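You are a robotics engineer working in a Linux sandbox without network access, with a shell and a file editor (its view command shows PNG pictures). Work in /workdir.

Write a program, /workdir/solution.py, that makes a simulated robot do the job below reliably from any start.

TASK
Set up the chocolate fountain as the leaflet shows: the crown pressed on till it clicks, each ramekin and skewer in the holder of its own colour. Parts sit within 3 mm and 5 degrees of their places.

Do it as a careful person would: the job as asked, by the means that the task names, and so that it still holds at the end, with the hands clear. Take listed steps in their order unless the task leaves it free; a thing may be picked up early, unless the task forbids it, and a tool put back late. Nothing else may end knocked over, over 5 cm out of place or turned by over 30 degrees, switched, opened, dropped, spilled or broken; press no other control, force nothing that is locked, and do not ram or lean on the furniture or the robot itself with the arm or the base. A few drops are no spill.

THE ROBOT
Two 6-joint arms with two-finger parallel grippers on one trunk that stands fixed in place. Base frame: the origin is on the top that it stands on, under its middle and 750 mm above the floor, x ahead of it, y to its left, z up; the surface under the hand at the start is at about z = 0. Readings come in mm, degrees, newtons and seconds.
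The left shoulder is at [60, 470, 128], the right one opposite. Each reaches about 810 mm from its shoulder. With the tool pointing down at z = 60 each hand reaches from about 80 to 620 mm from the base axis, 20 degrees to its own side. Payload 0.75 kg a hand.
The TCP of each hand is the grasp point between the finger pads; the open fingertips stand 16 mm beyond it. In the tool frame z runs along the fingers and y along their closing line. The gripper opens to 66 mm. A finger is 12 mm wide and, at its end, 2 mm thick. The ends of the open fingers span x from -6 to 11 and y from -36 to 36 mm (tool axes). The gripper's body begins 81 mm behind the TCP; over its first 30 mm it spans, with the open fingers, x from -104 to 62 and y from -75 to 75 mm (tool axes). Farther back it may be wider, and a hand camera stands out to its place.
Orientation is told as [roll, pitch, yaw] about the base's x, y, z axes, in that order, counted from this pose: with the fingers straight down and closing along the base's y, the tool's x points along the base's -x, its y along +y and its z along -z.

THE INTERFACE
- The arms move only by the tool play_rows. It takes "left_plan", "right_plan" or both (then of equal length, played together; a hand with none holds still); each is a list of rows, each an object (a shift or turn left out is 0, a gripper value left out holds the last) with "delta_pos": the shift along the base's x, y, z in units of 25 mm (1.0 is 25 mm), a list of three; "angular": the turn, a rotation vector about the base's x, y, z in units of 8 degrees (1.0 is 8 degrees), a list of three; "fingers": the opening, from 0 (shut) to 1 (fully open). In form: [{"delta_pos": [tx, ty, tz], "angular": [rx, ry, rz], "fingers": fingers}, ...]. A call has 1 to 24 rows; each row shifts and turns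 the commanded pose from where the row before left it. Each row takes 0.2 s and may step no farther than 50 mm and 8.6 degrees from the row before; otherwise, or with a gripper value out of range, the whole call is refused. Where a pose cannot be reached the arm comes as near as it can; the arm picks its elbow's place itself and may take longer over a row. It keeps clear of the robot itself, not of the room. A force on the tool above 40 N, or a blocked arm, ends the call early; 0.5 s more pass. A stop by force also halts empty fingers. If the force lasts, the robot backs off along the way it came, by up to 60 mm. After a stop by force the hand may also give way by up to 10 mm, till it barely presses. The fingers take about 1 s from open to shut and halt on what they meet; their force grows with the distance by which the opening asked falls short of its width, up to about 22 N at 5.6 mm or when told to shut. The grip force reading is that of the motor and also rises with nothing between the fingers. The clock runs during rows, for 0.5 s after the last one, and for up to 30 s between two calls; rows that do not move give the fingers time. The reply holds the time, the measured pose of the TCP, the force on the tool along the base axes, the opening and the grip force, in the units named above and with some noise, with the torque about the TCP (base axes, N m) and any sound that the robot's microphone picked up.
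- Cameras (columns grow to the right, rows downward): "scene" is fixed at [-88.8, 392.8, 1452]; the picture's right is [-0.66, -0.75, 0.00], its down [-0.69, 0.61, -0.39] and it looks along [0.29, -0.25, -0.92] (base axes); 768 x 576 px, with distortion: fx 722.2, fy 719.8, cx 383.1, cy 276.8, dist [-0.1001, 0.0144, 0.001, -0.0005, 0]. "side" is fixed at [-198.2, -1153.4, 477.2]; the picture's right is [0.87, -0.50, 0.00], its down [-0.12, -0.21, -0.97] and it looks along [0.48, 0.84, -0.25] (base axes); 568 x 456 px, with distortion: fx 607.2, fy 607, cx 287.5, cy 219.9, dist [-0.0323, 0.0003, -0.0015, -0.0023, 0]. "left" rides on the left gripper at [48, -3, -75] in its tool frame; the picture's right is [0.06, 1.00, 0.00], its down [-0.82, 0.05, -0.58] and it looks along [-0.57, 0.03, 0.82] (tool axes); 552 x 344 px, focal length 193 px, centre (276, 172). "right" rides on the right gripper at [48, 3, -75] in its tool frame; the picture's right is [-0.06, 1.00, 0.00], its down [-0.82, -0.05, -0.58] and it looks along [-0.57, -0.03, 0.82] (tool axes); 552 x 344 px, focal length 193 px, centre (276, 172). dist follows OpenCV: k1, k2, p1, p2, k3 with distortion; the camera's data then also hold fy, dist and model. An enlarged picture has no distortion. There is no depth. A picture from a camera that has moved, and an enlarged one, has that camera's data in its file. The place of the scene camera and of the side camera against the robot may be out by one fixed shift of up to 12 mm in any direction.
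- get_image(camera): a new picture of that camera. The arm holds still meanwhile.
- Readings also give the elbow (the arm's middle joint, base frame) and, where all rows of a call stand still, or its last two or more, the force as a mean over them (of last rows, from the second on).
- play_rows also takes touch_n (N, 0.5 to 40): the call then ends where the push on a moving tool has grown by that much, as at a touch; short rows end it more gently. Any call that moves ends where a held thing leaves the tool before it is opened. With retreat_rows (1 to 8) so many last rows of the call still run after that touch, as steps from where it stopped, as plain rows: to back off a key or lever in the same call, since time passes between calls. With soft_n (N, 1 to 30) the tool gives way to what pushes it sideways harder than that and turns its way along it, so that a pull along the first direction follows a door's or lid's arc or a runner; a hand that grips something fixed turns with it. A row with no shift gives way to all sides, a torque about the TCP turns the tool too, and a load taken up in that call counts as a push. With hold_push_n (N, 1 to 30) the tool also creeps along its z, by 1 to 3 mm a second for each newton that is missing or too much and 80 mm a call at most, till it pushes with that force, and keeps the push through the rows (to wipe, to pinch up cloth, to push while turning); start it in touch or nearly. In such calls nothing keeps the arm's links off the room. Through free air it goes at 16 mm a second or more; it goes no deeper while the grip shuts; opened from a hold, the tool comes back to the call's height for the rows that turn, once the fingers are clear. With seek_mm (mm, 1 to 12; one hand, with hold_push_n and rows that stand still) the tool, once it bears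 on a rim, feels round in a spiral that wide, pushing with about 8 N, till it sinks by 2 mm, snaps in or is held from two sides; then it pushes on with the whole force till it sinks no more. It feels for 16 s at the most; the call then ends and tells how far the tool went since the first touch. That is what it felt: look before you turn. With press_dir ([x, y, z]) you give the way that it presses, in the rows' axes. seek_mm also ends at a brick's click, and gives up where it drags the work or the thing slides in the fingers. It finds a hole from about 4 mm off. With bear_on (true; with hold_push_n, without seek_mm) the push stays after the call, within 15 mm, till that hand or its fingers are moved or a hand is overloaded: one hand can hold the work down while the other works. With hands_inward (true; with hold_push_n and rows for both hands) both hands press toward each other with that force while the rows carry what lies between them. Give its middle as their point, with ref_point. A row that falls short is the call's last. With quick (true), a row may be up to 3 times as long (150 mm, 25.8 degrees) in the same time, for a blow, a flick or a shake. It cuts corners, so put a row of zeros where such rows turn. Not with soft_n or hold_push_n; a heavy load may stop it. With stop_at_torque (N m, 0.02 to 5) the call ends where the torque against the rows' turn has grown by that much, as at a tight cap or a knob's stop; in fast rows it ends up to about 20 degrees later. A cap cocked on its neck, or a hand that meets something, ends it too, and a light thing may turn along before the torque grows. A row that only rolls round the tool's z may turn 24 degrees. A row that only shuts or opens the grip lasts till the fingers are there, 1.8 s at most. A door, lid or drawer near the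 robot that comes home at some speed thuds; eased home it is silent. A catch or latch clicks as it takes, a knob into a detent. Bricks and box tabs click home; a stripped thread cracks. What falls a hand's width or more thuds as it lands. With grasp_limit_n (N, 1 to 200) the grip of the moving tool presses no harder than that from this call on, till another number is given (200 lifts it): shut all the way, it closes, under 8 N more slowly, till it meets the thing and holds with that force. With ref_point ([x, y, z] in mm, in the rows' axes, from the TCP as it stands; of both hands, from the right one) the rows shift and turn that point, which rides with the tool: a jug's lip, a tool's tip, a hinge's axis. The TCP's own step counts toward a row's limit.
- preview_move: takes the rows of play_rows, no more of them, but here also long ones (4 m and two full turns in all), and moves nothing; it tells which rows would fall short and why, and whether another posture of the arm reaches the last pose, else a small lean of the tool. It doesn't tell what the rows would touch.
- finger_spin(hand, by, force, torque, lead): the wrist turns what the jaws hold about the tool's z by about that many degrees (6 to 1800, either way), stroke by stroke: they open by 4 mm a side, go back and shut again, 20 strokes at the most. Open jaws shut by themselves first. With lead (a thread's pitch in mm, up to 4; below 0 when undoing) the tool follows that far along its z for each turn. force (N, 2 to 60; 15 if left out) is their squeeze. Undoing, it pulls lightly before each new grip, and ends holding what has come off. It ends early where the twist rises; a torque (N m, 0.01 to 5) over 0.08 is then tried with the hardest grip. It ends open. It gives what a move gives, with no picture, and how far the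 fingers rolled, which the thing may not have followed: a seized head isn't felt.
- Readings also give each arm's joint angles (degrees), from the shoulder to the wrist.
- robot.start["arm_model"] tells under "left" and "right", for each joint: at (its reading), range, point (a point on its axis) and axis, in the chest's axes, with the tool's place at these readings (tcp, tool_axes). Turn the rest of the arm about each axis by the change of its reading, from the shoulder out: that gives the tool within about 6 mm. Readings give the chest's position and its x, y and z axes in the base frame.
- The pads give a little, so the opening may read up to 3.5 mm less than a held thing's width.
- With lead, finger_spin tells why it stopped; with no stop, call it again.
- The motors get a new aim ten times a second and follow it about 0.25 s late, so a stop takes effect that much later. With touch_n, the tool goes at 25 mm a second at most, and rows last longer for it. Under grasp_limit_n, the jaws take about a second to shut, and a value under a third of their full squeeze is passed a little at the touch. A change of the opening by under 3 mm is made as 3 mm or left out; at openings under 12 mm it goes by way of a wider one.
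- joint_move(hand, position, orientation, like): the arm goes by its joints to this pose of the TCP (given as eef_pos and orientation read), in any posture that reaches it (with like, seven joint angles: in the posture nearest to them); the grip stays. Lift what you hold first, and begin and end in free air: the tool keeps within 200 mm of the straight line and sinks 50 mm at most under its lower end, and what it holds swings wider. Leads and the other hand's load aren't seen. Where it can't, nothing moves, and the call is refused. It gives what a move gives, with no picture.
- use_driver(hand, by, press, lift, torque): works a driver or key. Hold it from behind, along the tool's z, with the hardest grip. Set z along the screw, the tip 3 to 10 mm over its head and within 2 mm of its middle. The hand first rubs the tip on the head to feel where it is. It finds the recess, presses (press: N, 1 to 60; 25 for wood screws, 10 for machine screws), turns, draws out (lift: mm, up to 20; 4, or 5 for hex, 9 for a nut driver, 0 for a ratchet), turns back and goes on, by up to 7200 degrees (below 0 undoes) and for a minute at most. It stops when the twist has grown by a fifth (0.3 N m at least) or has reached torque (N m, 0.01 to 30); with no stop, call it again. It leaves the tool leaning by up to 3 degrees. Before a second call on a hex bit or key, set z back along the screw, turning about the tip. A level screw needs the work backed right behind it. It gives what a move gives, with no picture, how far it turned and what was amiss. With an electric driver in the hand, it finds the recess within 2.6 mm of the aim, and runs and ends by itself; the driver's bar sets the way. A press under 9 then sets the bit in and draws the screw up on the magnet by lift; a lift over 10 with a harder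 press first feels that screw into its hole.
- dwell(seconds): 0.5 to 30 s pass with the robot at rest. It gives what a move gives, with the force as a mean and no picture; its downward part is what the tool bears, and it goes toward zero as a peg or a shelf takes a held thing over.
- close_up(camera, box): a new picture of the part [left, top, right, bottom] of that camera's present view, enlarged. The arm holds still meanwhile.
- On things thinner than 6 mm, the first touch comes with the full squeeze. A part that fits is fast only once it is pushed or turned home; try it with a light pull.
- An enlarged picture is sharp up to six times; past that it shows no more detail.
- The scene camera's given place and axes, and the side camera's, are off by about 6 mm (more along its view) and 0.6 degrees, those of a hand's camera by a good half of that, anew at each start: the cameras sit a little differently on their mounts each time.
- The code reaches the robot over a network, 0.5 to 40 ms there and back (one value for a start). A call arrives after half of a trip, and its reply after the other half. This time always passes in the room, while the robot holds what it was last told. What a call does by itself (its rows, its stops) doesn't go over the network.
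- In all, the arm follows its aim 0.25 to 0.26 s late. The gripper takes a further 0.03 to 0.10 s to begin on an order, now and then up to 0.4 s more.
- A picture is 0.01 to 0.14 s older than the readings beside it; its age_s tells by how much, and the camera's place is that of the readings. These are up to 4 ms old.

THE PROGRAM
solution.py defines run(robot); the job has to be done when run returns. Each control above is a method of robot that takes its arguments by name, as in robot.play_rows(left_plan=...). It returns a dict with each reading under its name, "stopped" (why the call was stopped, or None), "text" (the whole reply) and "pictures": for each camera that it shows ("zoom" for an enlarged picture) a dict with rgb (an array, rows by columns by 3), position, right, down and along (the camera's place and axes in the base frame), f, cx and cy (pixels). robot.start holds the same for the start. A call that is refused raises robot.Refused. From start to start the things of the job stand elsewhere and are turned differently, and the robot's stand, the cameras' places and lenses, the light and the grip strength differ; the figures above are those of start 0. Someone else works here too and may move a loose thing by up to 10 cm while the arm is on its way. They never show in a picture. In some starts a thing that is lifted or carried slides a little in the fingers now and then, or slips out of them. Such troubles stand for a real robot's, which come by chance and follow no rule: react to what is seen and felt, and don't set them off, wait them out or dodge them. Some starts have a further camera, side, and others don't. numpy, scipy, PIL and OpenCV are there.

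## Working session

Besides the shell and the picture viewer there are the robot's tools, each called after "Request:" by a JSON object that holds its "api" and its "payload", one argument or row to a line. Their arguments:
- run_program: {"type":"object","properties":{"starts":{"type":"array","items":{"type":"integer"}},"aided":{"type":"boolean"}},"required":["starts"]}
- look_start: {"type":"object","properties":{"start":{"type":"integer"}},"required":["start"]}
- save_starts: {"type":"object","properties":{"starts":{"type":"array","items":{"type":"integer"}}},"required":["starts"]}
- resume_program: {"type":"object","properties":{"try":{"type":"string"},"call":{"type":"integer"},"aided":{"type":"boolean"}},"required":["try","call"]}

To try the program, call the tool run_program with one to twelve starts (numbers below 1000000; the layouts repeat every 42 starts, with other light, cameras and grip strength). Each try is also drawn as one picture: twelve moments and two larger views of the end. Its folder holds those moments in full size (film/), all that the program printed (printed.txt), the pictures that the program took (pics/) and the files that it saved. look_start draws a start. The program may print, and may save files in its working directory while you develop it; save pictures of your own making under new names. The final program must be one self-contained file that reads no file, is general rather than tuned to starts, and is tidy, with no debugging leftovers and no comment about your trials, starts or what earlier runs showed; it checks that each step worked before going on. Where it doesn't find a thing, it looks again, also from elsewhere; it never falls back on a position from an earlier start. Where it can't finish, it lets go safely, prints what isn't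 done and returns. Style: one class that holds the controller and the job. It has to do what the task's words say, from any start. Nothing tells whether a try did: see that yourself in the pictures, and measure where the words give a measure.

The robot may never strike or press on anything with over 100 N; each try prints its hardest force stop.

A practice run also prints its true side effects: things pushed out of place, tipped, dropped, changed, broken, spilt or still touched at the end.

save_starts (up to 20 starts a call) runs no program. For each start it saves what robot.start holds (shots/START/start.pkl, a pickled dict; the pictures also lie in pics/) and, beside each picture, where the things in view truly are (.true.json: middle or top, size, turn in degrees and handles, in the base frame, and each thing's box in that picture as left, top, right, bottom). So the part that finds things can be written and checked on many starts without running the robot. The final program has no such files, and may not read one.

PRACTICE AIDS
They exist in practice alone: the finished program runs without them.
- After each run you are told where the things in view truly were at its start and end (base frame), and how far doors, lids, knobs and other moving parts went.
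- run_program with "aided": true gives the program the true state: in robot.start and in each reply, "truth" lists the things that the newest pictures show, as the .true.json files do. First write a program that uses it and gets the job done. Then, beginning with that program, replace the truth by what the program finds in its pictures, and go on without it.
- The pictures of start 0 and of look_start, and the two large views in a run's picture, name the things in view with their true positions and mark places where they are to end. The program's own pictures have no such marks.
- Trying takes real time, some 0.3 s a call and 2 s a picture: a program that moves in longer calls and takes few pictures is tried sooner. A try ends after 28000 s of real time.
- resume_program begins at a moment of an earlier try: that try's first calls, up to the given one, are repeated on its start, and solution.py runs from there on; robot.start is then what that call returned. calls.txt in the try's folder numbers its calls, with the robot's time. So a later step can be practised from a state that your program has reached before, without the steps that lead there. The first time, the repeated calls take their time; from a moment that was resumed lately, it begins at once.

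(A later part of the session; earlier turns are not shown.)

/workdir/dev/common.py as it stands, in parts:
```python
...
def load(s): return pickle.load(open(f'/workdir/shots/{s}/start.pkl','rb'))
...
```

View /workdir/dev/m1.png

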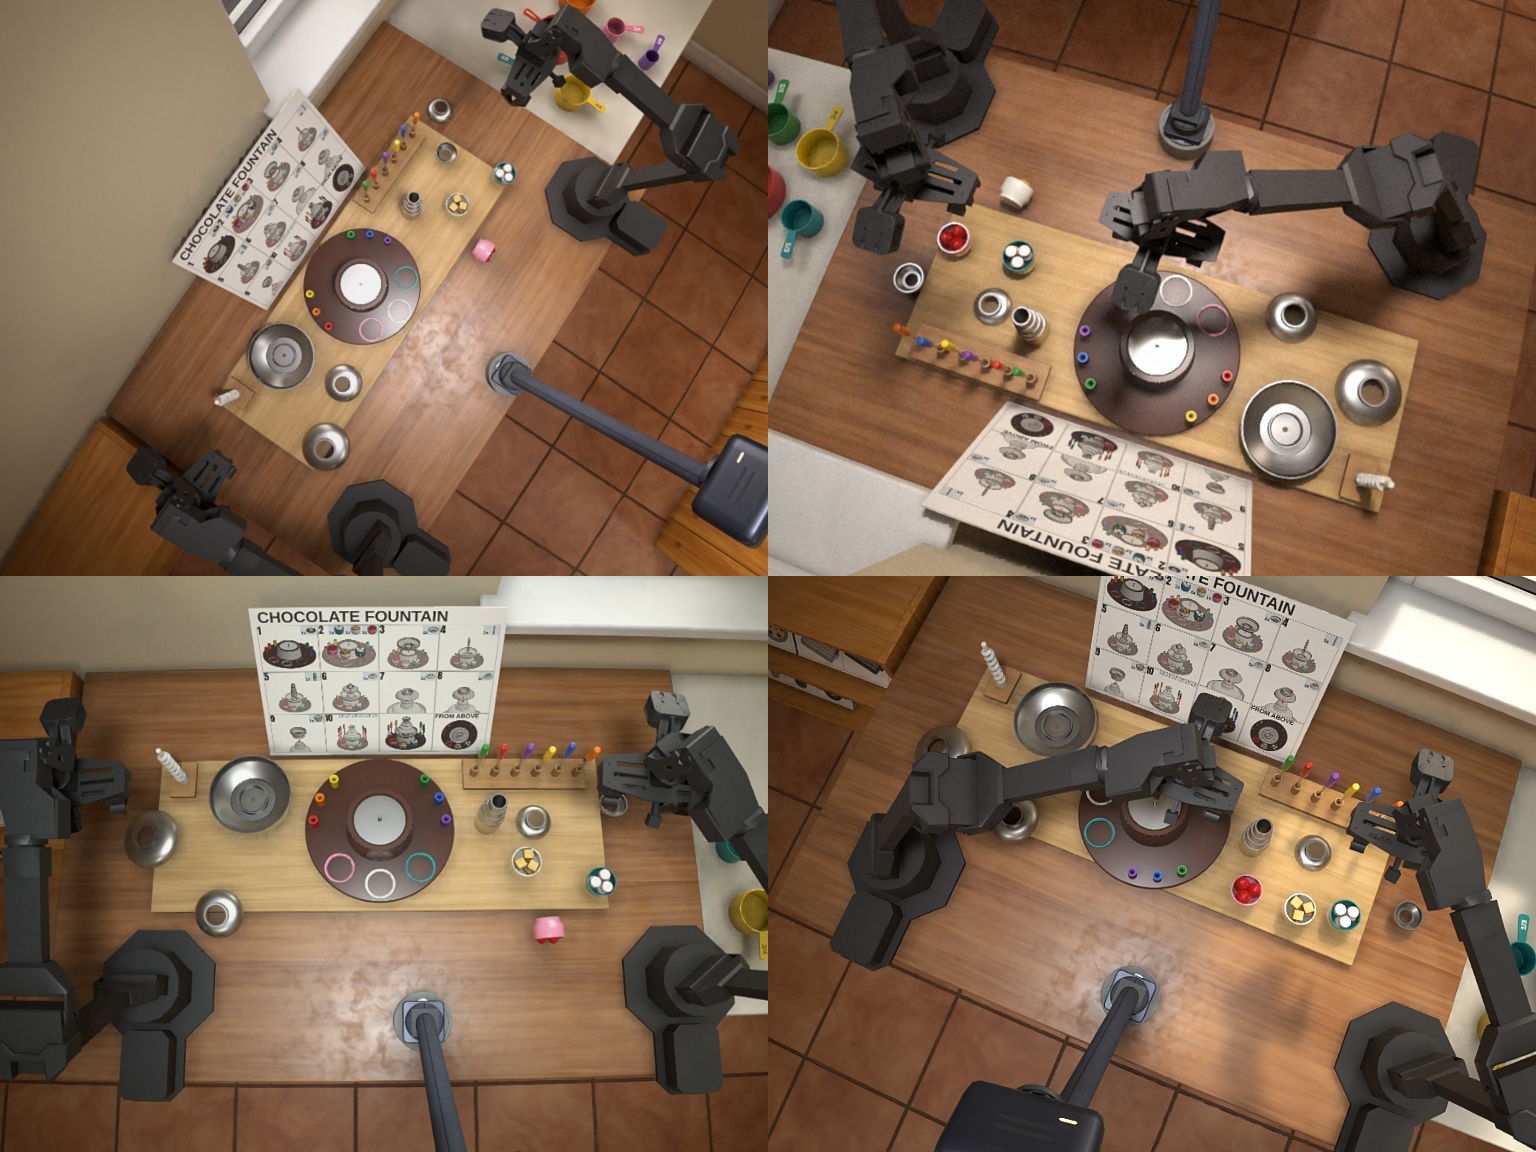

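```bash
cd /workdir; cat > solution.py <<'EOF'
import numpy as np, time, os, sys
def run(robot):
    print(os.getcwd(), os.listdir('.'), sys.path, os.cpu_count())
    def rows(d, n, ang=(0,0,0)):
        return [{'delta_pos':[float(x)/25/n for x in d],'angular':[float(a)/8/n for a in ang]} for _ in range(n)]
    def show(tag, r, t0):
        print(tag, 'real %.2f'%(time.time()-t0), 't',r['time'], r['right_eef_pos'], r['right_orientation'], r['right_ft_force'], r['right_joint angles'], list(r['pictures']), r['stopped'])
    print(robot.start['right_eef_pos'])
    t0=time.time(); r=robot.play_rows(right_plan=rows((-50,100,-50),4)); show('m',r,t0)
    print(r['text']); print(list(r))
    t0=time.time(); r=robot.dwell(seconds=1); show('dwell',r,t0)
    for d in [(1,0,0)]*6+[(-1,0,0)]*8+[(0,1,0)]*6+[(0,-1,0)]*8+[(0,0,-1)]*6+[(0,0,1)]*10:
        t0=time.time(); r=robot.play_rows(right_plan=rows(d,1)); show(str(d),r,t0)
    t0=time.time(); r=robot.get_image(camera='right'); print(time.time()-t0, r['text'], list(r))
    t0=time.time(); r=robot.get_image(camera='scene'); print(time.time()-t0)
    t0=time.time(); r=robot.close_up(camera='right',box=[176,100,376,244]); print(time.time()-t0)
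    t0=time.time(); r=robot.close_up(camera='scene',box=[176,100,376,244]); print(time.time()-t0)
    t0=time.time(); r=robot.preview_move(right_plan=rows((100,400,0),1)); print(time.time()-t0, r['text'], list(r))
    t0=time.time(); r=robot.joint_move(hand='right',position=[300,-200,250],orientation=[0,0,90]); show('jm',r,t0); print(r['text'])
    t0=time.time(); r=robot.play_rows(right_plan=[{'fingers':0.0}]); show('shut',r,t0); print(r['text'])
    t0=time.time(); r=robot.get_image(camera='right')
EOF
```

```text
(no output)
```

Request:
{"api": "run_program", "payload": {
  "starts": [5]
}}

```text
start 5: the program ran to its end; ended at 39 s after 54 calls; force stops 0; side effects: none; picture: runs/005_start5/film.png
truly, at the start (base frame, mm): fountain base middle [347.0, 71.0, 54.0], turned -90.0 degrees; fountain basin middle [406.0, 308.0, 32.0], turned -90.0 degrees; auger middle [447.0, 443.0, 95.0], turned -90.0 degrees; fountain tower middle [360.0, -129.0, 77.0], turned -90.0 degrees; large tier middle [224.0, 467.0, 24.0], turned 80.0 degrees; medium tier middle [221.0, 293.0, 25.0], turned 33.0 degrees; small tier middle [482.0, -395.0, 12.0], turned -152.0 degrees; strawberry ramekin middle [293.0, -393.0, 27.0], turned -175.0 degrees; sponge ramekin middle [177.0, -346.0, 28.0], turned 151.0 degrees; marshmallow ramekin middle [149.0, -258.0, 27.0], turned -84.0 degrees; dipping skewer middle [455.0, -144.0, 88.0], turned -90.0 degrees; dipping skewer middle [452.0, -302.0, 88.0], turned -90.0 degrees; dipping skewer middle [452.0, -224.0, 88.0], turned -90.0 degrees; dipping skewer middle [455.0, -108.0, 88.0], turned -90.0 degrees; dipping skewer middle [456.0, -262.0, 88.0], turned -90.0 degrees; dipping skewer middle [455.0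, -186.0, 88.0], turned -90.0 degrees
truly, at the end (base frame, mm): fountain base middle [347.0, 71.0, 54.0], turned -90.0 degrees; fountain basin middle [406.0, 308.0, 32.0], turned -90.0 degrees; auger middle [447.0, 443.0, 95.0], turned -90.0 degrees; fountain tower middle [360.0, -129.0, 77.0], turned -90.0 degrees; large tier middle [224.0, 467.0, 24.0], turned 80.0 degrees; medium tier middle [221.0, 293.0, 25.0], turned 33.0 degrees; small tier middle [482.0, -395.0, 12.0], turned -152.0 degrees; strawberry ramekin middle [293.0, -393.0, 27.0], turned -175.0 degrees; sponge ramekin middle [177.0, -346.0, 28.0], turned 151.0 degrees; marshmallow ramekin middle [149.0, -258.0, 27.0], turned -84.0 degrees; dipping skewer middle [455.0, -144.0, 88.0], turned -90.0 degrees; dipping skewer middle [452.0, -302.0, 88.0], turned -90.0 degrees; dipping skewer middle [452.0, -224.0, 88.0], turned -90.0 degrees; dipping skewer middle [455.0, -108.0, 88.0], turned -90.0 degrees; dipping skewer middle [456.0, -262.0, 88.0], turned -90.0 degrees; dipping skewer middle [455.0, -186.0, 88.0], turned -90.0 degrees
real 0.42 t 33.8 [318.2, -287.4, 252.3] [-0.8, 1.2, 0.2] [-2.9, -2.1, -6.5] [35.2, -7.1, 0.0, 93.5, 0.1, 95.1, 35.0] [] None
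(0, 0, 1) real 0.44 t 34.5 [318.0, -287.8, 254.2] [-0.8, 1.3, 0.2] [-2.9, -1.5, -6.2] [35.2, -7.1, 0.0, 93.1, 0.1, 95.5, 35.0] [] None
(0, 0, 1) real 0.32 t 35.3 [318.1, -287.8, 254.4] [-0.8, 1.2, 0.2] [-3.2, -0.5, -6.9] [35.2, -7.1, 0.0, 93.1, 0.1, 95.5, 35.0] [] None
0.3959338665008545 taken ['stopped', 'text', 'taken', 'pictures']
0.8043301105499268
0.3050551414489746
0.658501148223877
0.14794087409973145 right hand would fall short: row 1 (row 1: joint 5 at its end (1 is at the shoulder); short by 187.0 mm and 0.0 degrees; no clear posture reaches the last pose from here) ['stopped', 'text', 'right hand would fall short', 'pictures']
jm real 0.69 t 37.1 [298.4, -202.4, 244.1] [0.7, 0.9, 89.7] [-7.6, -8.2, -6.9] [48.3, 0.6, 0.0, 86.3, 0.0, 94.3, -41.4] [] None
time: 37.1
left_eef_pos: [397.0, 469.8, 298.8]
left_orientation: [0.1, 0.8, -0.3]
left_ft_force: [0.1, 0.6, 0.7]
left_torque: [0.0, 0.04, 0.03]
left_opening: 66.0
left_grasp_force: 0.1
left_joint angles: [0.1, -2.2, 0.0, 79.0, -0.1, 104.0, -0.2]
left_elbow: [107.8, 470.0, 429.9]
right_eef_pos: [298.4, -202.4, 244.1]
right_orientation: [0.7, 0.9, 89.7]
right_ft_force: [-7.6, -8.2, -6.9]
right_torque: [0.08, 0.07, -0.02]
right_opening: 66.0
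right_grasp_force: 0.1
right_joint angles: [48.3, 0.6, 0.0, 86.3, 0.0, 94.3, -41.4]
right_elbow: [102.2, -422.9, 427.1]
chest position: [-0.1, 0.0, 127.9]
chest axes: [[1.0, 0.0, 0.0], [0.0, 1.0, 0.0], [0.0, 0.0, 1.0]]
shut real 0.55 t 38.7 [298.4, -201.3, 244.1] [0.8, 0.7, 90.1] [-4.1, -4.2, -4.0] [48.3, 0.8, 0.0, 86.0, 0.1, 94.3, -41.8] [] None
time: 38.7
left_eef_pos: [397.0, 469.7, 298.8]
left_orientation: [0.1, 0.8, -0.3]
left_ft_force: [0.3, -0.7, -0.8]
left_mean force: [-0.07, 0.03, 0.12]
left_torque: [0.02, -0.01, 0.02]
left_opening: 66.0
left_grasp_force: 0.0
left_joint angles: [0.1, -2.2, 0.0, 79.0, -0.1, 104.0, -0.2]
left_elbow: [107.8, 470.0, 429.9]
right_eef_pos: [298.4, -201.3, 244.1]
right_orientation: [0.8, 0.7, 90.1]
right_ft_force: [-4.1, -4.2, -4.0]
right_mean force: [-5.84, -6.43, -4.96]
right_torque: [-0.04, -0.08, 0.02]
right_opening: 0.0
right_grasp_force: 23.7
right_joint angles: [48.3, 0.8, 0.0, 86.0, 0.1, 94.3, -41.8]
right_elbow: [102.0, -422.0, 427.0]
right joints allow a turn about the tool's z of: [210.0, -130.0]
chest position: [-0.1, 0.0, 127.9]
chest axes: [[1.0, 0.0, 0.0], [0.0, 1.0, 0.0], [0.0, 0.0, 1.0]]
```

```bash
cd /workdir; ls runs; d=$(ls -d runs/* | tail -1); cat $d/printed.txt; ls $d/pics | wc -l
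```

```text
004_start5
005_start5
[371.5, -385.6, 304.6]
m real 0.73 t 1.4 [320.6, -285.9, 256.7] [-0.5, 0.7, 0.2] [6.1, 4.9, 5.4] [35.2, -6.9, 0.0, 92.4, 0.0, 95.4, 35.0] [] None
time: 1.4
left_eef_pos: [396.8, 469.7, 298.9]
left_orientation: [0.1, 0.8, -0.3]
left_ft_force: [-0.2, -0.1, -0.9]
left_torque: [0.06, 0.06, 0.03]
left_opening: 66.0
left_grasp_force: 0.2
left_joint angles: [0.1, -2.2, 0.0, 79.0, -0.1, 104.1, -0.2]
left_elbow: [107.8, 470.0, 429.9]
right_eef_pos: [320.6, -285.9, 256.7]
right_orientation: [-0.5, 0.7, 0.2]
right_ft_force: [6.1, 4.9, 5.4]
right_torque: [-0.22, 0.17, 0.03]
right_opening: 66.0
right_grasp_force: 0.0
right_joint angles: [35.2, -6.9, 0.0, 92.4, 0.0, 95.4, 35.0]
right_elbow: [79.0, -456.9, 433.0]
right joints allow a turn about the tool's z of: [140.0, -210.0]
chest position: [-0.1, 0.0, 127.9]
chest axes: [[1.0, 0.0, 0.0], [0.0, 1.0, 0.0], [0.0, 0.0, 1.0]]
['stopped', 'text', 'time', 'left_eef_pos', 'left_orientation', 'left_ft_force', 'left_torque', 'left_opening', 'left_grasp_force', 'left_joint angles', 'left_elbow', 'right_eef_pos', 'right_orientation', 'right_ft_force', 'right_torque', 'right_opening', 'right_grasp_force', 'right_joint angles', 'right_elbow', "right joints allow a turn about the tool's z of", 'chest position', 'chest axes', 'pictures']
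dwell real 0.76 t 2.9 [320.7, -285.7, 256.3] [-0.5, 0.7, 0.2] [4.6, 3.5, 5.1] [35.3, -6.9, 0.0, 92.5, 0.0, 95.3, 35.1] [] None
(1, 0, 0) real 0.33 t 3.6 [320.6, -285.7, 256.2] [-0.5, 0.7, 0.2] [3.9, 2.6, 3.3] [35.3, -6.9, 0.0, 92.5, 0.0, 95.3, 35.1] [] None
(1, 0, 0) real 0.36 t 4.4 [321.3, -285.8, 256.4] [-0.4, 0.6, 0.2] [0.1, -0.6, 3.1] [35.2, -6.9, 0.0, 92.5, 0.0, 95.1, 35.0] [] None
(1, 0, 0) real 0.39 t 5.1 [322.0, -286.5, 256.1] [-0.4, 0.6, 0.2] [-4.0, -1.6, -0.8] [35.0, -6.9, 0.0, 92.5, 0.0, 95.1, 34.8] [] None
(1, 0, 0) real 0.72 t 5.8 [322.4, -286.3, 255.4] [-0.5, 0.7, 0.2] [-4.5, -3.3, -1.0] [35.0, -6.7, 0.0, 92.5, 0.0, 95.1, 34.8] [] None
(1, 0, 0) real 0.39 t 6.6 [323.0, -286.2, 255.1] [-0.4, 0.6, 0.2] [-4.0, -1.7, -0.1] [34.9, -6.7, 0.0, 92.5, 0.0, 95.0, 34.7] [] None
(1, 0, 0) real 0.34 t 7.3 [324.5, -286.2, 254.2] [-0.5, 0.8, 0.1] [-9.1, -5.6, -6.3] [34.8, -6.3, 0.0, 92.3, 0.0, 95.0, 34.6] [] None
(-1, 0, 0) real 0.33 t 8.0 [324.6, -286.2, 254.2] [-0.5, 0.8, 0.1] [-5.8, -2.8, -4.0] [34.8, -6.3, 0.0, 92.3, 0.0, 95.0, 34.6] [] None
(-1, 0, 0) real 0.39 t 8.8 [324.7, -286.2, 254.2] [-0.5, 0.7, 0.1] [1.5, 0.5, 0.2] [34.8, -6.3, 0.0, 92.3, 0.1, 95.0, 34.6] [] None
(-1, 0, 0) real 0.43 t 9.5 [324.6, -286.2, 254.2] [-0.5, 0.7, 0.1] [2.3, 0.8, 0.6] [34.8, -6.3, 0.0, 92.3, 0.0, 95.0, 34.7] [] None
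(-1, 0, 0) real 0.32 t 10.2 [324.5, -286.0, 254.2] [-0.5, 0.7, 0.1] [2.9, 1.0, 1.7] [34.8, -6.3, 0.0, 92.3, 0.1, 95.0, 34.7] [] None
(-1, 0, 0) real 0.69 t 11.0 [324.2, -285.7, 254.1] [-0.5, 0.8, 0.1] [5.9, 2.9, 1.8] [34.9, -6.3, 0.0, 92.3, 0.1, 94.9, 34.8] [] None
(-1, 0, 0) real 0.39 t 11.7 [323.6, -285.1, 254.0] [-0.5, 0.8, 0.1] [7.2, 5.6, 3.5] [35.0, -6.4, 0.0, 92.4, 0.1, 94.9, 34.9] [] None
(-1, 0, 0) real 0.36 t 12.4 [323.3, -285.2, 253.7] [-0.5, 0.8, 0.1] [11.0, 7.1, 5.1] [35.0, -6.4, 0.0, 92.4, 0.1, 94.9, 34.9] [] None
(-1, 0, 0) real 0.35 t 13.2 [322.1, -285.6, 253.1] [-0.6, 0.9, 0.1] [9.9, 6.4, 4.0] [35.1, -6.5, 0.0, 92.7, 0.1, 94.9, 35.0] [] None
(0, 1, 0) real 0.51 t 13.9 [321.4, -285.1, 253.1] [-0.6, 0.9, 0.1] [8.6, 6.0, 3.7] [35.2, -6.6, 0.0, 92.8, 0.1, 94.9, 35.1] [] None
(0, 1, 0) real 0.41 t 14.7 [320.9, -283.9, 252.8] [-0.6, 0.9, 0.1] [6.7, 3.4, 4.2] [35.4, -6.6, 0.0, 92.8, 0.1, 95.0, 35.3] [] None
(0, 1, 0) real 0.42 t 15.4 [320.5, -283.4, 252.8] [-0.6, 0.9, 0.1] [2.5, 0.5, -1.3] [35.6, -6.6, 0.0, 92.8, 0.1, 95.0, 35.4] [] None
(0, 1, 0) real 0.75 t 16.1 [319.1, -282.2, 253.2] [-0.6, 0.9, 0.1] [3.4, 1.9, 1.9] [35.9, -6.6, 0.0, 92.8, 0.1, 95.0, 35.7] [] None
(0, 1, 0) real 0.35 t 16.9 [319.1, -282.2, 253.2] [-0.6, 0.9, 0.1] [1.2, 1.7, -1.0] [35.9, -6.6, 0.0, 92.8, 0.1, 95.0, 35.7] [] None
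(0, 1, 0) real 0.32 t 17.6 [318.8, -281.8, 253.3] [-0.6, 0.9, 0.1] [-0.4, -1.1, -2.4] [36.0, -6.6, 0.0, 92.8, 0.1, 95.0, 35.9] [] None
(0, -1, 0) real 0.32 t 18.3 [318.9, -281.8, 253.3] [-0.6, 0.9, 0.1] [0.8, 0.1, -0.6] [36.0, -6.6, 0.0, 92.8, 0.1, 94.9, 35.9] [] None
(0, -1, 0) real 0.34 t 19.1 [318.9, -281.7, 253.4] [-0.6, 0.9, 0.1] [0.1, 0.3, -3.0] [36.0, -6.6, 0.0, 92.8, 0.1, 94.9, 35.9] [] None
(0, -1, 0) real 0.36 t 19.8 [318.9, -281.8, 253.4] [-0.6, 0.9, 0.1] [4.5, 4.7, 0.4] [36.0, -6.6, 0.0, 92.8, 0.1, 94.9, 35.8] [] None
(0, -1, 0) real 0.31 t 20.6 [318.8, -281.8, 253.5] [-0.6, 0.9, 0.1] [2.7, 2.0, -1.1] [36.0, -6.6, 0.0, 92.8, 0.1, 95.0, 35.8] [] None
(0, -1, 0) real 0.70 t 21.3 [319.4, -282.7, 253.4] [-0.6, 0.9, 0.2] [9.1, 7.2, 5.5] [35.8, -6.6, 0.0, 92.8, 0.1, 95.0, 35.6] [] None
(0, -1, 0) real 0.43 t 22.0 [319.6, -282.8, 253.3] [-0.6, 0.9, 0.2] [7.5, 7.5, 5.3] [35.8, -6.6, 0.0, 92.8, 0.1, 95.0, 35.6] [] None
(0, -1, 0) real 0.34 t 22.8 [319.7, -284.0, 252.7] [-0.7, 1.0, 0.2] [9.6, 7.9, 6.7] [35.6, -6.7, 0.0, 93.0, 0.1, 94.9, 35.3] [] None
(0, -1, 0) real 0.31 t 23.5 [320.2, -285.3, 252.5] [-0.7, 1.0, 0.2] [9.0, 7.0, 3.6] [35.3, -6.7, 0.0, 93.0, 0.1, 94.9, 35.1] [] None
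(0, 0, -1) real 0.35 t 24.2 [320.2, -285.6, 251.9] [-0.7, 1.1, 0.2] [9.8, 7.6, 6.0] [35.3, -6.7, 0.0, 93.1, 0.1, 94.9, 35.1] [] None
(0, 0, -1) real 0.30 t 25.0 [319.6, -286.0, 251.2] [-0.7, 1.1, 0.2] [9.7, 7.1, 6.4] [35.3, -6.8, 0.0, 93.4, 0.1, 94.8, 35.0] [] None
(0, 0, -1) real 0.30 t 25.7 [319.7, -286.3, 249.9] [-0.7, 1.1, 0.2] [9.9, 7.9, 6.1] [35.2, -6.9, 0.0, 93.7, 0.1, 94.5, 35.0] [] None
(0, 0, -1) real 0.70 t 26.4 [319.3, -286.6, 248.5] [-0.7, 1.1, 0.2] [10.0, 6.5, 6.3] [35.2, -7.0, 0.0, 94.1, 0.1, 94.2, 35.0] [] None
(0, 0, -1) real 0.33 t 27.2 [319.3, -286.6, 248.0] [-0.7, 1.1, 0.2] [10.9, 7.0, 4.7] [35.2, -7.0, 0.0, 94.3, 0.1, 94.1, 35.0] [] None
(0, 0, -1) real 0.40 t 27.9 [319.4, -286.7, 246.4] [-0.7, 1.1, 0.2] [9.9, 6.4, 6.5] [35.2, -7.0, 0.0, 94.6, 0.1, 93.8, 35.0] [] None
(0, 0, 1) real 0.32 t 28.6 [319.3, -286.8, 246.3] [-0.7, 1.1, 0.2] [8.8, 5.9, 3.6] [35.2, -7.0, 0.0, 94.6, 0.1, 93.8, 35.0] [] None
(0, 0, 1) real 0.30 t 29.4 [319.2, -286.8, 246.4] [-0.7, 1.1, 0.2] [4.0, 2.8, -0.9] [35.2, -7.1, 0.0, 94.6, 0.1, 93.8, 35.0] [] None
(0, 0, 1) real 0.30 t 30.1 [318.3, -287.4, 246.5] [-0.9, 1.3, 0.2] [0.6, 0.8, -5.7] [35.2, -7.1, 0.0, 94.6, 0.1, 94.2, 35.0] [] None
(0, 0, 1) real 0.31 t 30.9 [318.3, -287.7, 247.7] [-0.9, 1.3, 0.2] [-1.8, -0.1, -6.6] [35.2, -7.1, 0.0, 94.3, 0.1, 94.4, 35.0] [] None
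(0, 0, 1) real 0.82 t 31.6 [318.6, -287.5, 249.6] [-0.8, 1.2, 0.2] [-2.5, -2.2, -6.7] [35.2, -7.1, 0.0, 94.0, 0.1, 94.6, 35.0] [] None
(0, 0, 1) real 0.33 t 32.3 [318.5, -287.0, 251.2] [-0.7, 1.1, 0.2] [-2.6, -2.4, -7.3] [35.2, -7.1, 0.0, 93.7, 0.1, 94.8, 35.0] [] None
(0, 0, 1) real 0.33 t 33.1 [318.3, -287.1, 251.5] [-0.8, 1.2, 0.2] [-3.5, -0.7, -7.4] [35.2, -7.1, 0.0, 93.7, 0.1, 94.9, 35.0] [] None
(0, 0, 1) real 0.42 t 33.8 [318.2, -287.4, 252.3] [-0.8, 1.2, 0.2] [-2.9, -2.1, -6.5] [35.2, -7.1, 0.0, 93.5, 0.1, 95.1, 35.0] [] None
(0, 0, 1) real 0.44 t 34.5 [318.0, -287.8, 254.2] [-0.8, 1.3, 0.2] [-2.9, -1.5, -6.2] [35.2, -7.1, 0.0, 93.1, 0.1, 95.5, 35.0] [] None
(0, 0, 1) real 0.32 t 35.3 [318.1, -287.8, 254.4] [-0.8, 1.2, 0.2] [-3.2, -0.5, -6.9] [35.2, -7.1, 0.0, 93.1, 0.1, 95.5, 35.0] [] None
0.3959338665008545 taken ['stopped', 'text', 'taken', 'pictures']
0.8043301105499268
0.3050551414489746
0.658501148223877
0.14794087409973145 right hand would fall short: row 1 (row 1: joint 5 at its end (1 is at the shoulder); short by 187.0 mm and 0.0 degrees; no clear posture reaches the last pose from here) ['stopped', 'text', 'right hand would fall short', 'pictures']
jm real 0.69 t 37.1 [298.4, -202.4, 244.1] [0.7, 0.9, 89.7] [-7.6, -8.2, -6.9] [48.3, 0.6, 0.0, 86.3, 0.0, 94.3, -41.4] [] None
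time: 37.1
left_eef_pos: [397.0, 469.8, 298.8]
left_orientation: [0.1, 0.8, -0.3]
left_ft_force: [0.1, 0.6, 0.7]
left_torque: [0.0, 0.04, 0.03]
left_opening: 66.0
left_grasp_force: 0.1
left_joint angles: [0.1, -2.2, 0.0, 79.0, -0.1, 104.0, -0.2]
left_elbow: [107.8, 470.0, 429.9]
right_eef_pos: [298.4, -202.4, 244.1]
right_orientation: [0.7, 0.9, 89.7]
right_ft_force: [-7.6, -8.2, -6.9]
right_torque: [0.08, 0.07, -0.02]
right_opening: 66.0
right_grasp_force: 0.1
right_joint angles: [48.3, 0.6, 0.0, 86.3, 0.0, 94.3, -41.4]
right_elbow: [102.2, -422.9, 427.1]
chest position: [-0.1, 0.0, 127.9]
chest axes: [[1.0, 0.0, 0.0], [0.0, 1.0, 0.0], [0.0, 0.0, 1.0]]
shut real 0.55 t 38.7 [298.4, -201.3, 244.1] [0.8, 0.7, 90.1] [-4.1, -4.2, -4.0] [48.3, 0.8, 0.0, 86.0, 0.1, 94.3, -41.8] [] None
time: 38.7
left_eef_pos: [397.0, 469.7, 298.8]
left_orientation: [0.1, 0.8, -0.3]
left_ft_force: [0.3, -0.7, -0.8]
left_mean force: [-0.07, 0.03, 0.12]
left_torque: [0.02, -0.01, 0.02]
left_opening: 66.0
left_grasp_force: 0.0
left_joint angles: [0.1, -2.2, 0.0, 79.0, -0.1, 104.0, -0.2]
left_elbow: [107.8, 470.0, 429.9]
right_eef_pos: [298.4, -201.3, 244.1]
right_orientation: [0.8, 0.7, 90.1]
right_ft_force: [-4.1, -4.2, -4.0]
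right_mean force: [-5.84, -6.43, -4.96]
right_torque: [-0.04, -0.08, 0.02]
right_opening: 0.0
right_grasp_force: 23.7
right_joint angles: [48.3, 0.8, 0.0, 86.0, 0.1, 94.3, -41.8]
right_elbow: [102.0, -422.0, 427.0]
right joints allow a turn about the tool's z of: [210.0, -130.0]
chest position: [-0.1, 0.0, 127.9]
chest axes: [[1.0, 0.0, 0.0], [0.0, 1.0, 0.0], [0.0, 0.0, 1.0]]
18
```

```bash
cd /workdir; cat > dev/lib.py <<'EOF'
import numpy as np, pickle, math
from scipy.spatial.transform import Rotation as Rot
np.set_printoptions(precision=2, suppress=True, linewidth=160)
DOWN=np.diag([-1.,1.,-1.])
SH={'left':np.array([60.,470.,128.]),'right':np.array([60.,-470.,128.])}
SG={'left':np.array([-1,1,1,-1,1,-1.]),'right':np.ones(6)}
LO=np.radians([-175,-104,2,-175,-105,-175]); HI=np.radians([175,70,178,175,126,175])
def rv(v): return Rot.from_rotvec(v).as_matrix()
def vr(R): return Rot.from_matrix(R).as_rotvec()
def Rz(a): c,s=math.cos(a),math.sin(a); return np.array([[c,-s,0],[s,c,0],[0,0,1.]])
def Ry(a): c,s=math.cos(a),math.sin(a); return np.array([[c,0,s],[0,1.,0],[-s,0,c]])
def pose(R,p): T=np.eye(4); T[:3,:3]=R; T[:3,3]=p; return T
def tool(az,tilt,roll=0): return Rz(np.radians(az))@Ry(-np.radians(tilt))@DOWN@Rz(np.radians(roll))
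def frames(side,q):
    p=SH[side].copy(); R=np.eye(3); out=[]
    for i,(f,d) in enumerate(((Rz,(0,0,0)),(Ry,(59.55,0,300)),(Ry,(0,0,200)),(Rz,(0,0,100)),(Ry,(0,0,104.7)),(Rz,(0,0,95.05)))):
        out.append((p.copy(),R[:,2 if f is Rz else 1].copy()))
        R=R@f(q[i]); p=p+R@np.array(d,float)
    return pose(R,p),out
def fk(side,q): return frames(side,q)[0]
def ik(side,T,flip=False):
    w=T[:3,3]-199.75*T[:3,2]-SH[side]
    q1=math.atan2(w[1],w[0]); r=math.hypot(w[0],w[1]); L1=math.hypot(59.55,300); L2=300; D=math.hypot(r,w[2]); a0=math.atan2(59.55,300)
    c=(D*D-L1*L1-L2*L2)/(2*L1*L2)
    if abs(c)>1: return None
    e=math.acos(c); q3=e+a0
    q2=math.atan2(r,w[2])-math.atan2(L2*math.sin(e),L1+L2*math.cos(e))-a0
    M=(Rz(q1)@Ry(q2+q3)).T@T[:3,:3]
    s=-1 if flip else 1
    q5=s*math.acos(np.clip(M[2,2],-1,1)); q4=math.atan2(s*M[1,2],s*M[0,2]); q6=math.atan2(s*M[2,1],-s*M[2,0])
    return np.array([q1,q2,q3,q4,q5,q6])
def readpose(r,side):
    return pose(Rot.from_euler('xyz',r[side+'_orientation'],degrees=True).as_matrix()@DOWN,r[side+'_eef_pos'])
def readq(r,side): return np.radians(np.array(r[side+'_joint angles'])[[0,1,3,4,5,6]])*SG[side]
class Rig:
    def __init__(s,robot):
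        s.robot=robot; s.r=robot.start; s.cmd={k:readpose(s.r,k) for k in SH}; s.log=[]; s.n=0
    def rows(s,side,Ts,fingers=None):
        rows=[];A=s.cmd[side]
        for B in Ts:
            row={'delta_pos':((B[:3,3]-A[:3,3])/25).tolist(),'angular':(np.degrees(vr(B[:3,:3]@A[:3,:3].T))/8).tolist()}
            if fingers is not None: row['fingers']=fingers
            rows.append(row); A=B
        return rows
    def play(s,side,Ts,fingers=None,**kw):
        for i in range(0,len(Ts),24):
            s.r=s.robot.play_rows(**{side+'_plan':s.rows(side,Ts[i:i+24],fingers)},**kw); s.n+=1
            s.cmd[side]=Ts[i:i+24][-1]
            if s.r['stopped']: print('STOP',s.r['stopped']); s.cmd[side]=readpose(s.r,side); break
        return s.r
    def line(s,A,B,step=35,turn=7):
        w=vr(B[:3,:3]@A[:3,:3].T); d=B[:3,3]-A[:3,3]
        n=max(1,int(np.ceil(max(np.linalg.norm(d)/step,np.degrees(np.linalg.norm(w))/turn))))
        return [pose(rv(w*k/n)@A[:3,:3],A[:3,3]+d*k/n) for k in range(1,n+1)]
    def go(s,side,*Ts,step=35,hold=1,**kw):
        A=s.cmd[side]; L=[]
        for B in Ts: L+=s.line(A,B,step); A=B
        return s.play(side,L+[A]*hold,**kw)
    def grip(s,side,mm,**kw):
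        s.r=s.robot.play_rows(**{side+'_plan':[{'fingers':mm/66}]},**kw); s.n+=1; return s.r
    def pic(s,cam,box=None,tag=''):
        if box is None: p=s.robot.get_image(camera=cam)['pictures'][cam]
        else: p=s.robot.close_up(camera=cam,box=[float(b) for b in box])['pictures']['zoom']
        s.n+=1
        s.log.append(dict(n=s.n,cam=cam,box=box,tag=tag,pic=p,r={k:v for k,v in s.r.items() if k not in('pictures','text')},cmd={k:v.copy() for k,v in s.cmd.items()}))
        return p
    def save(s): pickle.dump(s.log,open('log.pkl','wb'))
def proj(p,X):
    d=np.asarray(X,float)-p['position']; x=d@p['right']; y=d@p['down']; z=d@p['along']
    x,y=x/z,y/z
    if p.get('dist') is not None:
        k1,k2,p1,p2,k3=p['dist']; r2=x*x+y*y; g=1+k1*r2+k2*r2*r2+k3*r2**3
        x,y=x*g+2*p1*x*y+p2*(r2+2*x*x),y*g+p1*(r2+2*y*y)+2*p2*x*y
    return np.stack([p['cx']+p['f']*x,p['cy']+p.get('fy',p['f'])*y],-1),z
def boxfor(p,X,rad,maxzoom=6):
    (u,v),z=proj(p,X); H,W=p['rgb'].shape[:2]
    if z<=0 or not(0<u<W and 0<v<H): return None
    h=min(H/2,max(p['f']*rad/z,H/2/maxzoom)); w=h*W/H
    u=np.clip(u,w,W-w); v=np.clip(v,h,H-h)
    return [u-w,v-h,u+w,v+h]
EOF
cat > solution.py <<'EOF'
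import sys; sys.path.insert(0,'/workdir/dev')
from lib import *
def run(robot):
    g=Rig(robot)
    O={'base':([347,21,50],160),'basin':([406,258,32],95),'auger':([447,393,95],95),'tower':([360,-179,77],85),'large':([318,419,27],70),'medium':([195,272,25],60),'small':([360,-267,24],50),'straw':([268,-174,34],45),'sponge':([280,-277,34],45),'marsh':([280,-367,34],45),'rack':([455,-230,88],110)}
    for cam in ('scene','side'):
        p=g.pic(cam)
        for k,(c,r) in O.items():
            b=boxfor(p,c,r)
            if b: g.pic(cam,b,k)
    def look(side,pos,az,tilt,names):
        T=pose(tool(az,tilt),pos); q=ik(side,T); print(side,pos,None if q is None else np.degrees(q))
        g.go(side,T,hold=3)
        p=g.pic(side)
        for k in names:
            b=boxfor(p,O[k][0],O[k][1]*1.15)
            if b: g.pic(side,b,k)
    look('left',[420,380,260],-20,0,['basin','large','auger'])
    look('left',[440,260,160],-30,0,['basin'])
    look('left',[330,310,130],-30,30,['basin'])
    look('left',[330,400,130],-10,45,['auger'])
    look('left',[300,420,200],-10,0,['large'])
    look('left',[250,420,100],-10,10,['large'])
    look('left',[220,290,120],-50,0,['medium'])
    look('left',[340,80,220],-55,10,['base'])
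    look('left',[280,150,160],-55,35,['base'])
    look('left',[330,300,280],-35,10,['base'])
    look('left',[300,470,300],0,0,[])
    look('right',[360,-270,220],35,0,['small','tower','sponge','straw','marsh','rack'])
    look('right',[300,-330,130],30,30,['small','tower','rack'])
    look('right',[210,-230,100],55,40,['straw','tower','sponge'])
    look('right',[250,-130,220],60,20,['base'])
    look('right',[330,-30,220],60,20,['base'])
    look('right',[240,-60,140],65,40,['base'])
    g.save()
EOF
```

```text
(no output)
```

Request:
{"api": "run_program", "payload": {
  "starts": [4]
}}

```text
start 4: the program ran to its end; ended at 38 s after 83 calls; force stops 0; side effects: none; picture: runs/006_start4/film.png
truly, at the start (base frame, mm): fountain base middle [347.0, 21.0, 54.0], turned -90.0 degrees; fountain basin middle [406.0, 258.0, 32.0], turned -90.0 degrees; auger middle [447.0, 393.0, 95.0], turned -90.0 degrees; fountain tower middle [360.0, -179.0, 77.0], turned -90.0 degrees; large tier middle [318.0, 419.0, 27.0], turned 11.0 degrees; medium tier middle [195.0, 272.0, 25.0], turned -124.0 degrees; small tier middle [360.0, -267.0, 24.0], turned -90.0 degrees; strawberry ramekin middle [268.0, -174.0, 34.0], turned -90.0 degrees; sponge ramekin middle [280.0, -277.0, 34.0], turned 88.0 degrees; marshmallow ramekin middle [280.0, -367.0, 34.0], turned 178.0 degrees; dipping skewer middle [455.0, -193.0, 88.0], turned -90.0 degrees; dipping skewer middle [452.0, -352.0, 88.0], turned -90.0 degrees; dipping skewer middle [452.0, -274.0, 88.0], turned -90.0 degrees; dipping skewer middle [455.0, -158.0, 88.0], turned -90.0 degrees; dipping skewer middle [456.0, -312.0, 88.0], turned -90.0 degrees; dipping skewer middle [455.0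, -236.0, 88.0], turned -90.0 degrees
truly, at the end (base frame, mm): fountain base middle [347.0, 21.0, 54.0], turned -90.0 degrees; fountain basin middle [406.0, 258.0, 32.0], turned -90.0 degrees; auger middle [447.0, 393.0, 95.0], turned -90.0 degrees; fountain tower middle [360.0, -179.0, 77.0], turned -90.0 degrees; large tier middle [318.0, 419.0, 27.0], turned 11.0 degrees; medium tier middle [195.0, 272.0, 25.0], turned -124.0 degrees; small tier middle [360.0, -267.0, 24.0], turned -90.0 degrees; strawberry ramekin middle [268.0, -174.0, 34.0], turned -90.0 degrees; sponge ramekin middle [280.0, -277.0, 34.0], turned 88.0 degrees; marshmallow ramekin middle [280.0, -367.0, 34.0], turned 178.0 degrees; dipping skewer middle [455.0, -193.0, 88.0], turned -90.0 degrees; dipping skewer middle [452.0, -352.0, 88.0], turned -90.0 degrees; dipping skewer middle [452.0, -274.0, 88.0], turned -90.0 degrees; dipping skewer middle [455.0, -158.0, 88.0], turned -90.0 degrees; dipping skewer middle [456.0, -312.0, 88.0], turned -90.0 degrees; dipping skewer middle [455.0, -236.0, 88.0], turned -90.0 degrees
left [420, 380, 260] [-14.04   2.6   80.75   0.    96.65   5.96]
left [440, 260, 160] [-28.93  15.4   82.58   0.    82.02   1.07]
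left [330, 310, 130] [-30.95 -22.28 136.95   0.82  35.34  -1.5 ]
left [330, 400, 130] [-19.16 -36.39 152.83  19.25  19.96 -24.67]
left [300, 420, 200] [-11.77 -21.28 116.91   0.    84.38  -1.77]
left [250, 420, 100] [-15.76 -33.38 145.83   1.18  57.61  -6.31]
left [220, 290, 120] [-48.37 -18.28 130.16   0.    68.12   1.63]
left [340, 80, 220] [-54.27  17.3   68.87  -0.13  83.82   0.73]
left [280, 150, 160] [-55.7  -12.21 123.76   0.73  33.46  -1.18]
left [330, 300, 280] [-31.85 -13.56  95.3   -0.55  88.28   3.11]
left [300, 470, 300] [  0.   -20.95  97.4    0.   103.55   0.  ]
right [360, -270, 220] [33.69  0.21 91.32  0.   88.47 -1.31]
right [300, -330, 130] [ 30.4  -30.2  142.58  -0.33  37.61   0.61]
right [210, -230, 100] [ 60.48 -29.36 152.87 -12.13  16.97  15.82]
right [250, -130, 220] [ 60.97  -7.06 101.9   -0.37  65.16   1.07]
right [330, -30, 220] [58.23 17.75 69.93  0.63 72.33 -1.85]
right [240, -60, 140] [ 66.82  -1.4  118.43  -2.99  23.01   4.15]
```

```bash
cd /workdir/dev; cat > mont.py <<'EOF'
import sys,pickle,numpy as np,cv2
def montage(ims,cols,name,labels=None,scale=1):
    h=max(i.shape[0] for i in ims); w=max(i.shape[1] for i in ims); rows=-(-len(ims)//cols)
    M=np.zeros((h*rows,w*cols,3),np.uint8)
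    for k,i in enumerate(ims):
        i=np.ascontiguousarray(i).copy()
        if labels: cv2.putText(i,str(labels[k]),(5,18),0,0.55,(0,255,255),1,cv2.LINE_AA)
        M[k//cols*h:k//cols*h+i.shape[0],k%cols*w:k%cols*w+i.shape[1]]=i
    if scale!=1: M=cv2.resize(M,None,fx=scale,fy=scale,interpolation=cv2.INTER_AREA)
    cv2.imwrite(name,M[...,::-1])
EOF
python3 -c "
from mont import *
L=pickle.load(open('../runs/006_start4/log.pkl','rb'))
print([(i,l['cam'],l['tag']) for i,l in enumerate(L)])
S=[l for l in L if l['cam']=='side']
montage([l['pic']['rgb'] for l in S if l['tag'] in ('base','basin','auger','tower','large','small','straw','rack','medium')],3,'a.png')
S=[(i,l) for i,l in enumerate(L) if l['cam']=='left']
montage([l['pic']['rgb'] for i,l in S][:12],3,'b.png',[i for i,l in S])
"
```

```text
[(0, 'scene', ''), (1, 'scene', 'base'), (2, 'scene', 'basin'), (3, 'scene', 'auger'), (4, 'scene', 'tower'), (5, 'scene', 'large'), (6, 'scene', 'medium'), (7, 'scene', 'small'), (8, 'scene', 'straw'), (9, 'scene', 'sponge'), (10, 'scene', 'marsh'), (11, 'scene', 'rack'), (12, 'side', ''), (13, 'side', 'base'), (14, 'side', 'basin'), (15, 'side', 'auger'), (16, 'side', 'tower'), (17, 'side', 'large'), (18, 'side', 'medium'), (19, 'side', 'small'), (20, 'side', 'straw'), (21, 'side', 'sponge'), (22, 'side', 'marsh'), (23, 'side', 'rack'), (24, 'left', ''), (25, 'left', 'basin'), (26, 'left', 'auger'), (27, 'left', ''), (28, 'left', 'basin'), (29, 'left', ''), (30, 'left', 'basin'), (31, 'left', ''), (32, 'left', 'auger'), (33, 'left', ''), (34, 'left', 'large'), (35, 'left', ''), (36, 'left', 'large'), (37, 'left', ''), (38, 'left', 'medium'), (39, 'left', ''), (40, 'left', 'base'), (41, 'left', ''), (42, 'left', 'base'), (43, 'left', ''), (44, 'left', 'base'), (45, 'left',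 ''), (46, 'right', ''), (47, 'right', 'small'), (48, 'right', 'tower'), (49, 'right', 'sponge'), (50, 'right', 'straw'), (51, 'right', 'rack'), (52, 'right', ''), (53, 'right', 'small'), (54, 'right', 'tower'), (55, 'right', 'rack'), (56, 'right', ''), (57, 'right', 'straw'), (58, 'right', 'tower'), (59, 'right', 'sponge'), (60, 'right', ''), (61, 'right', 'base'), (62, 'right', ''), (63, 'right', 'base'), (64, 'right', ''), (65, 'right', 'base')]
```

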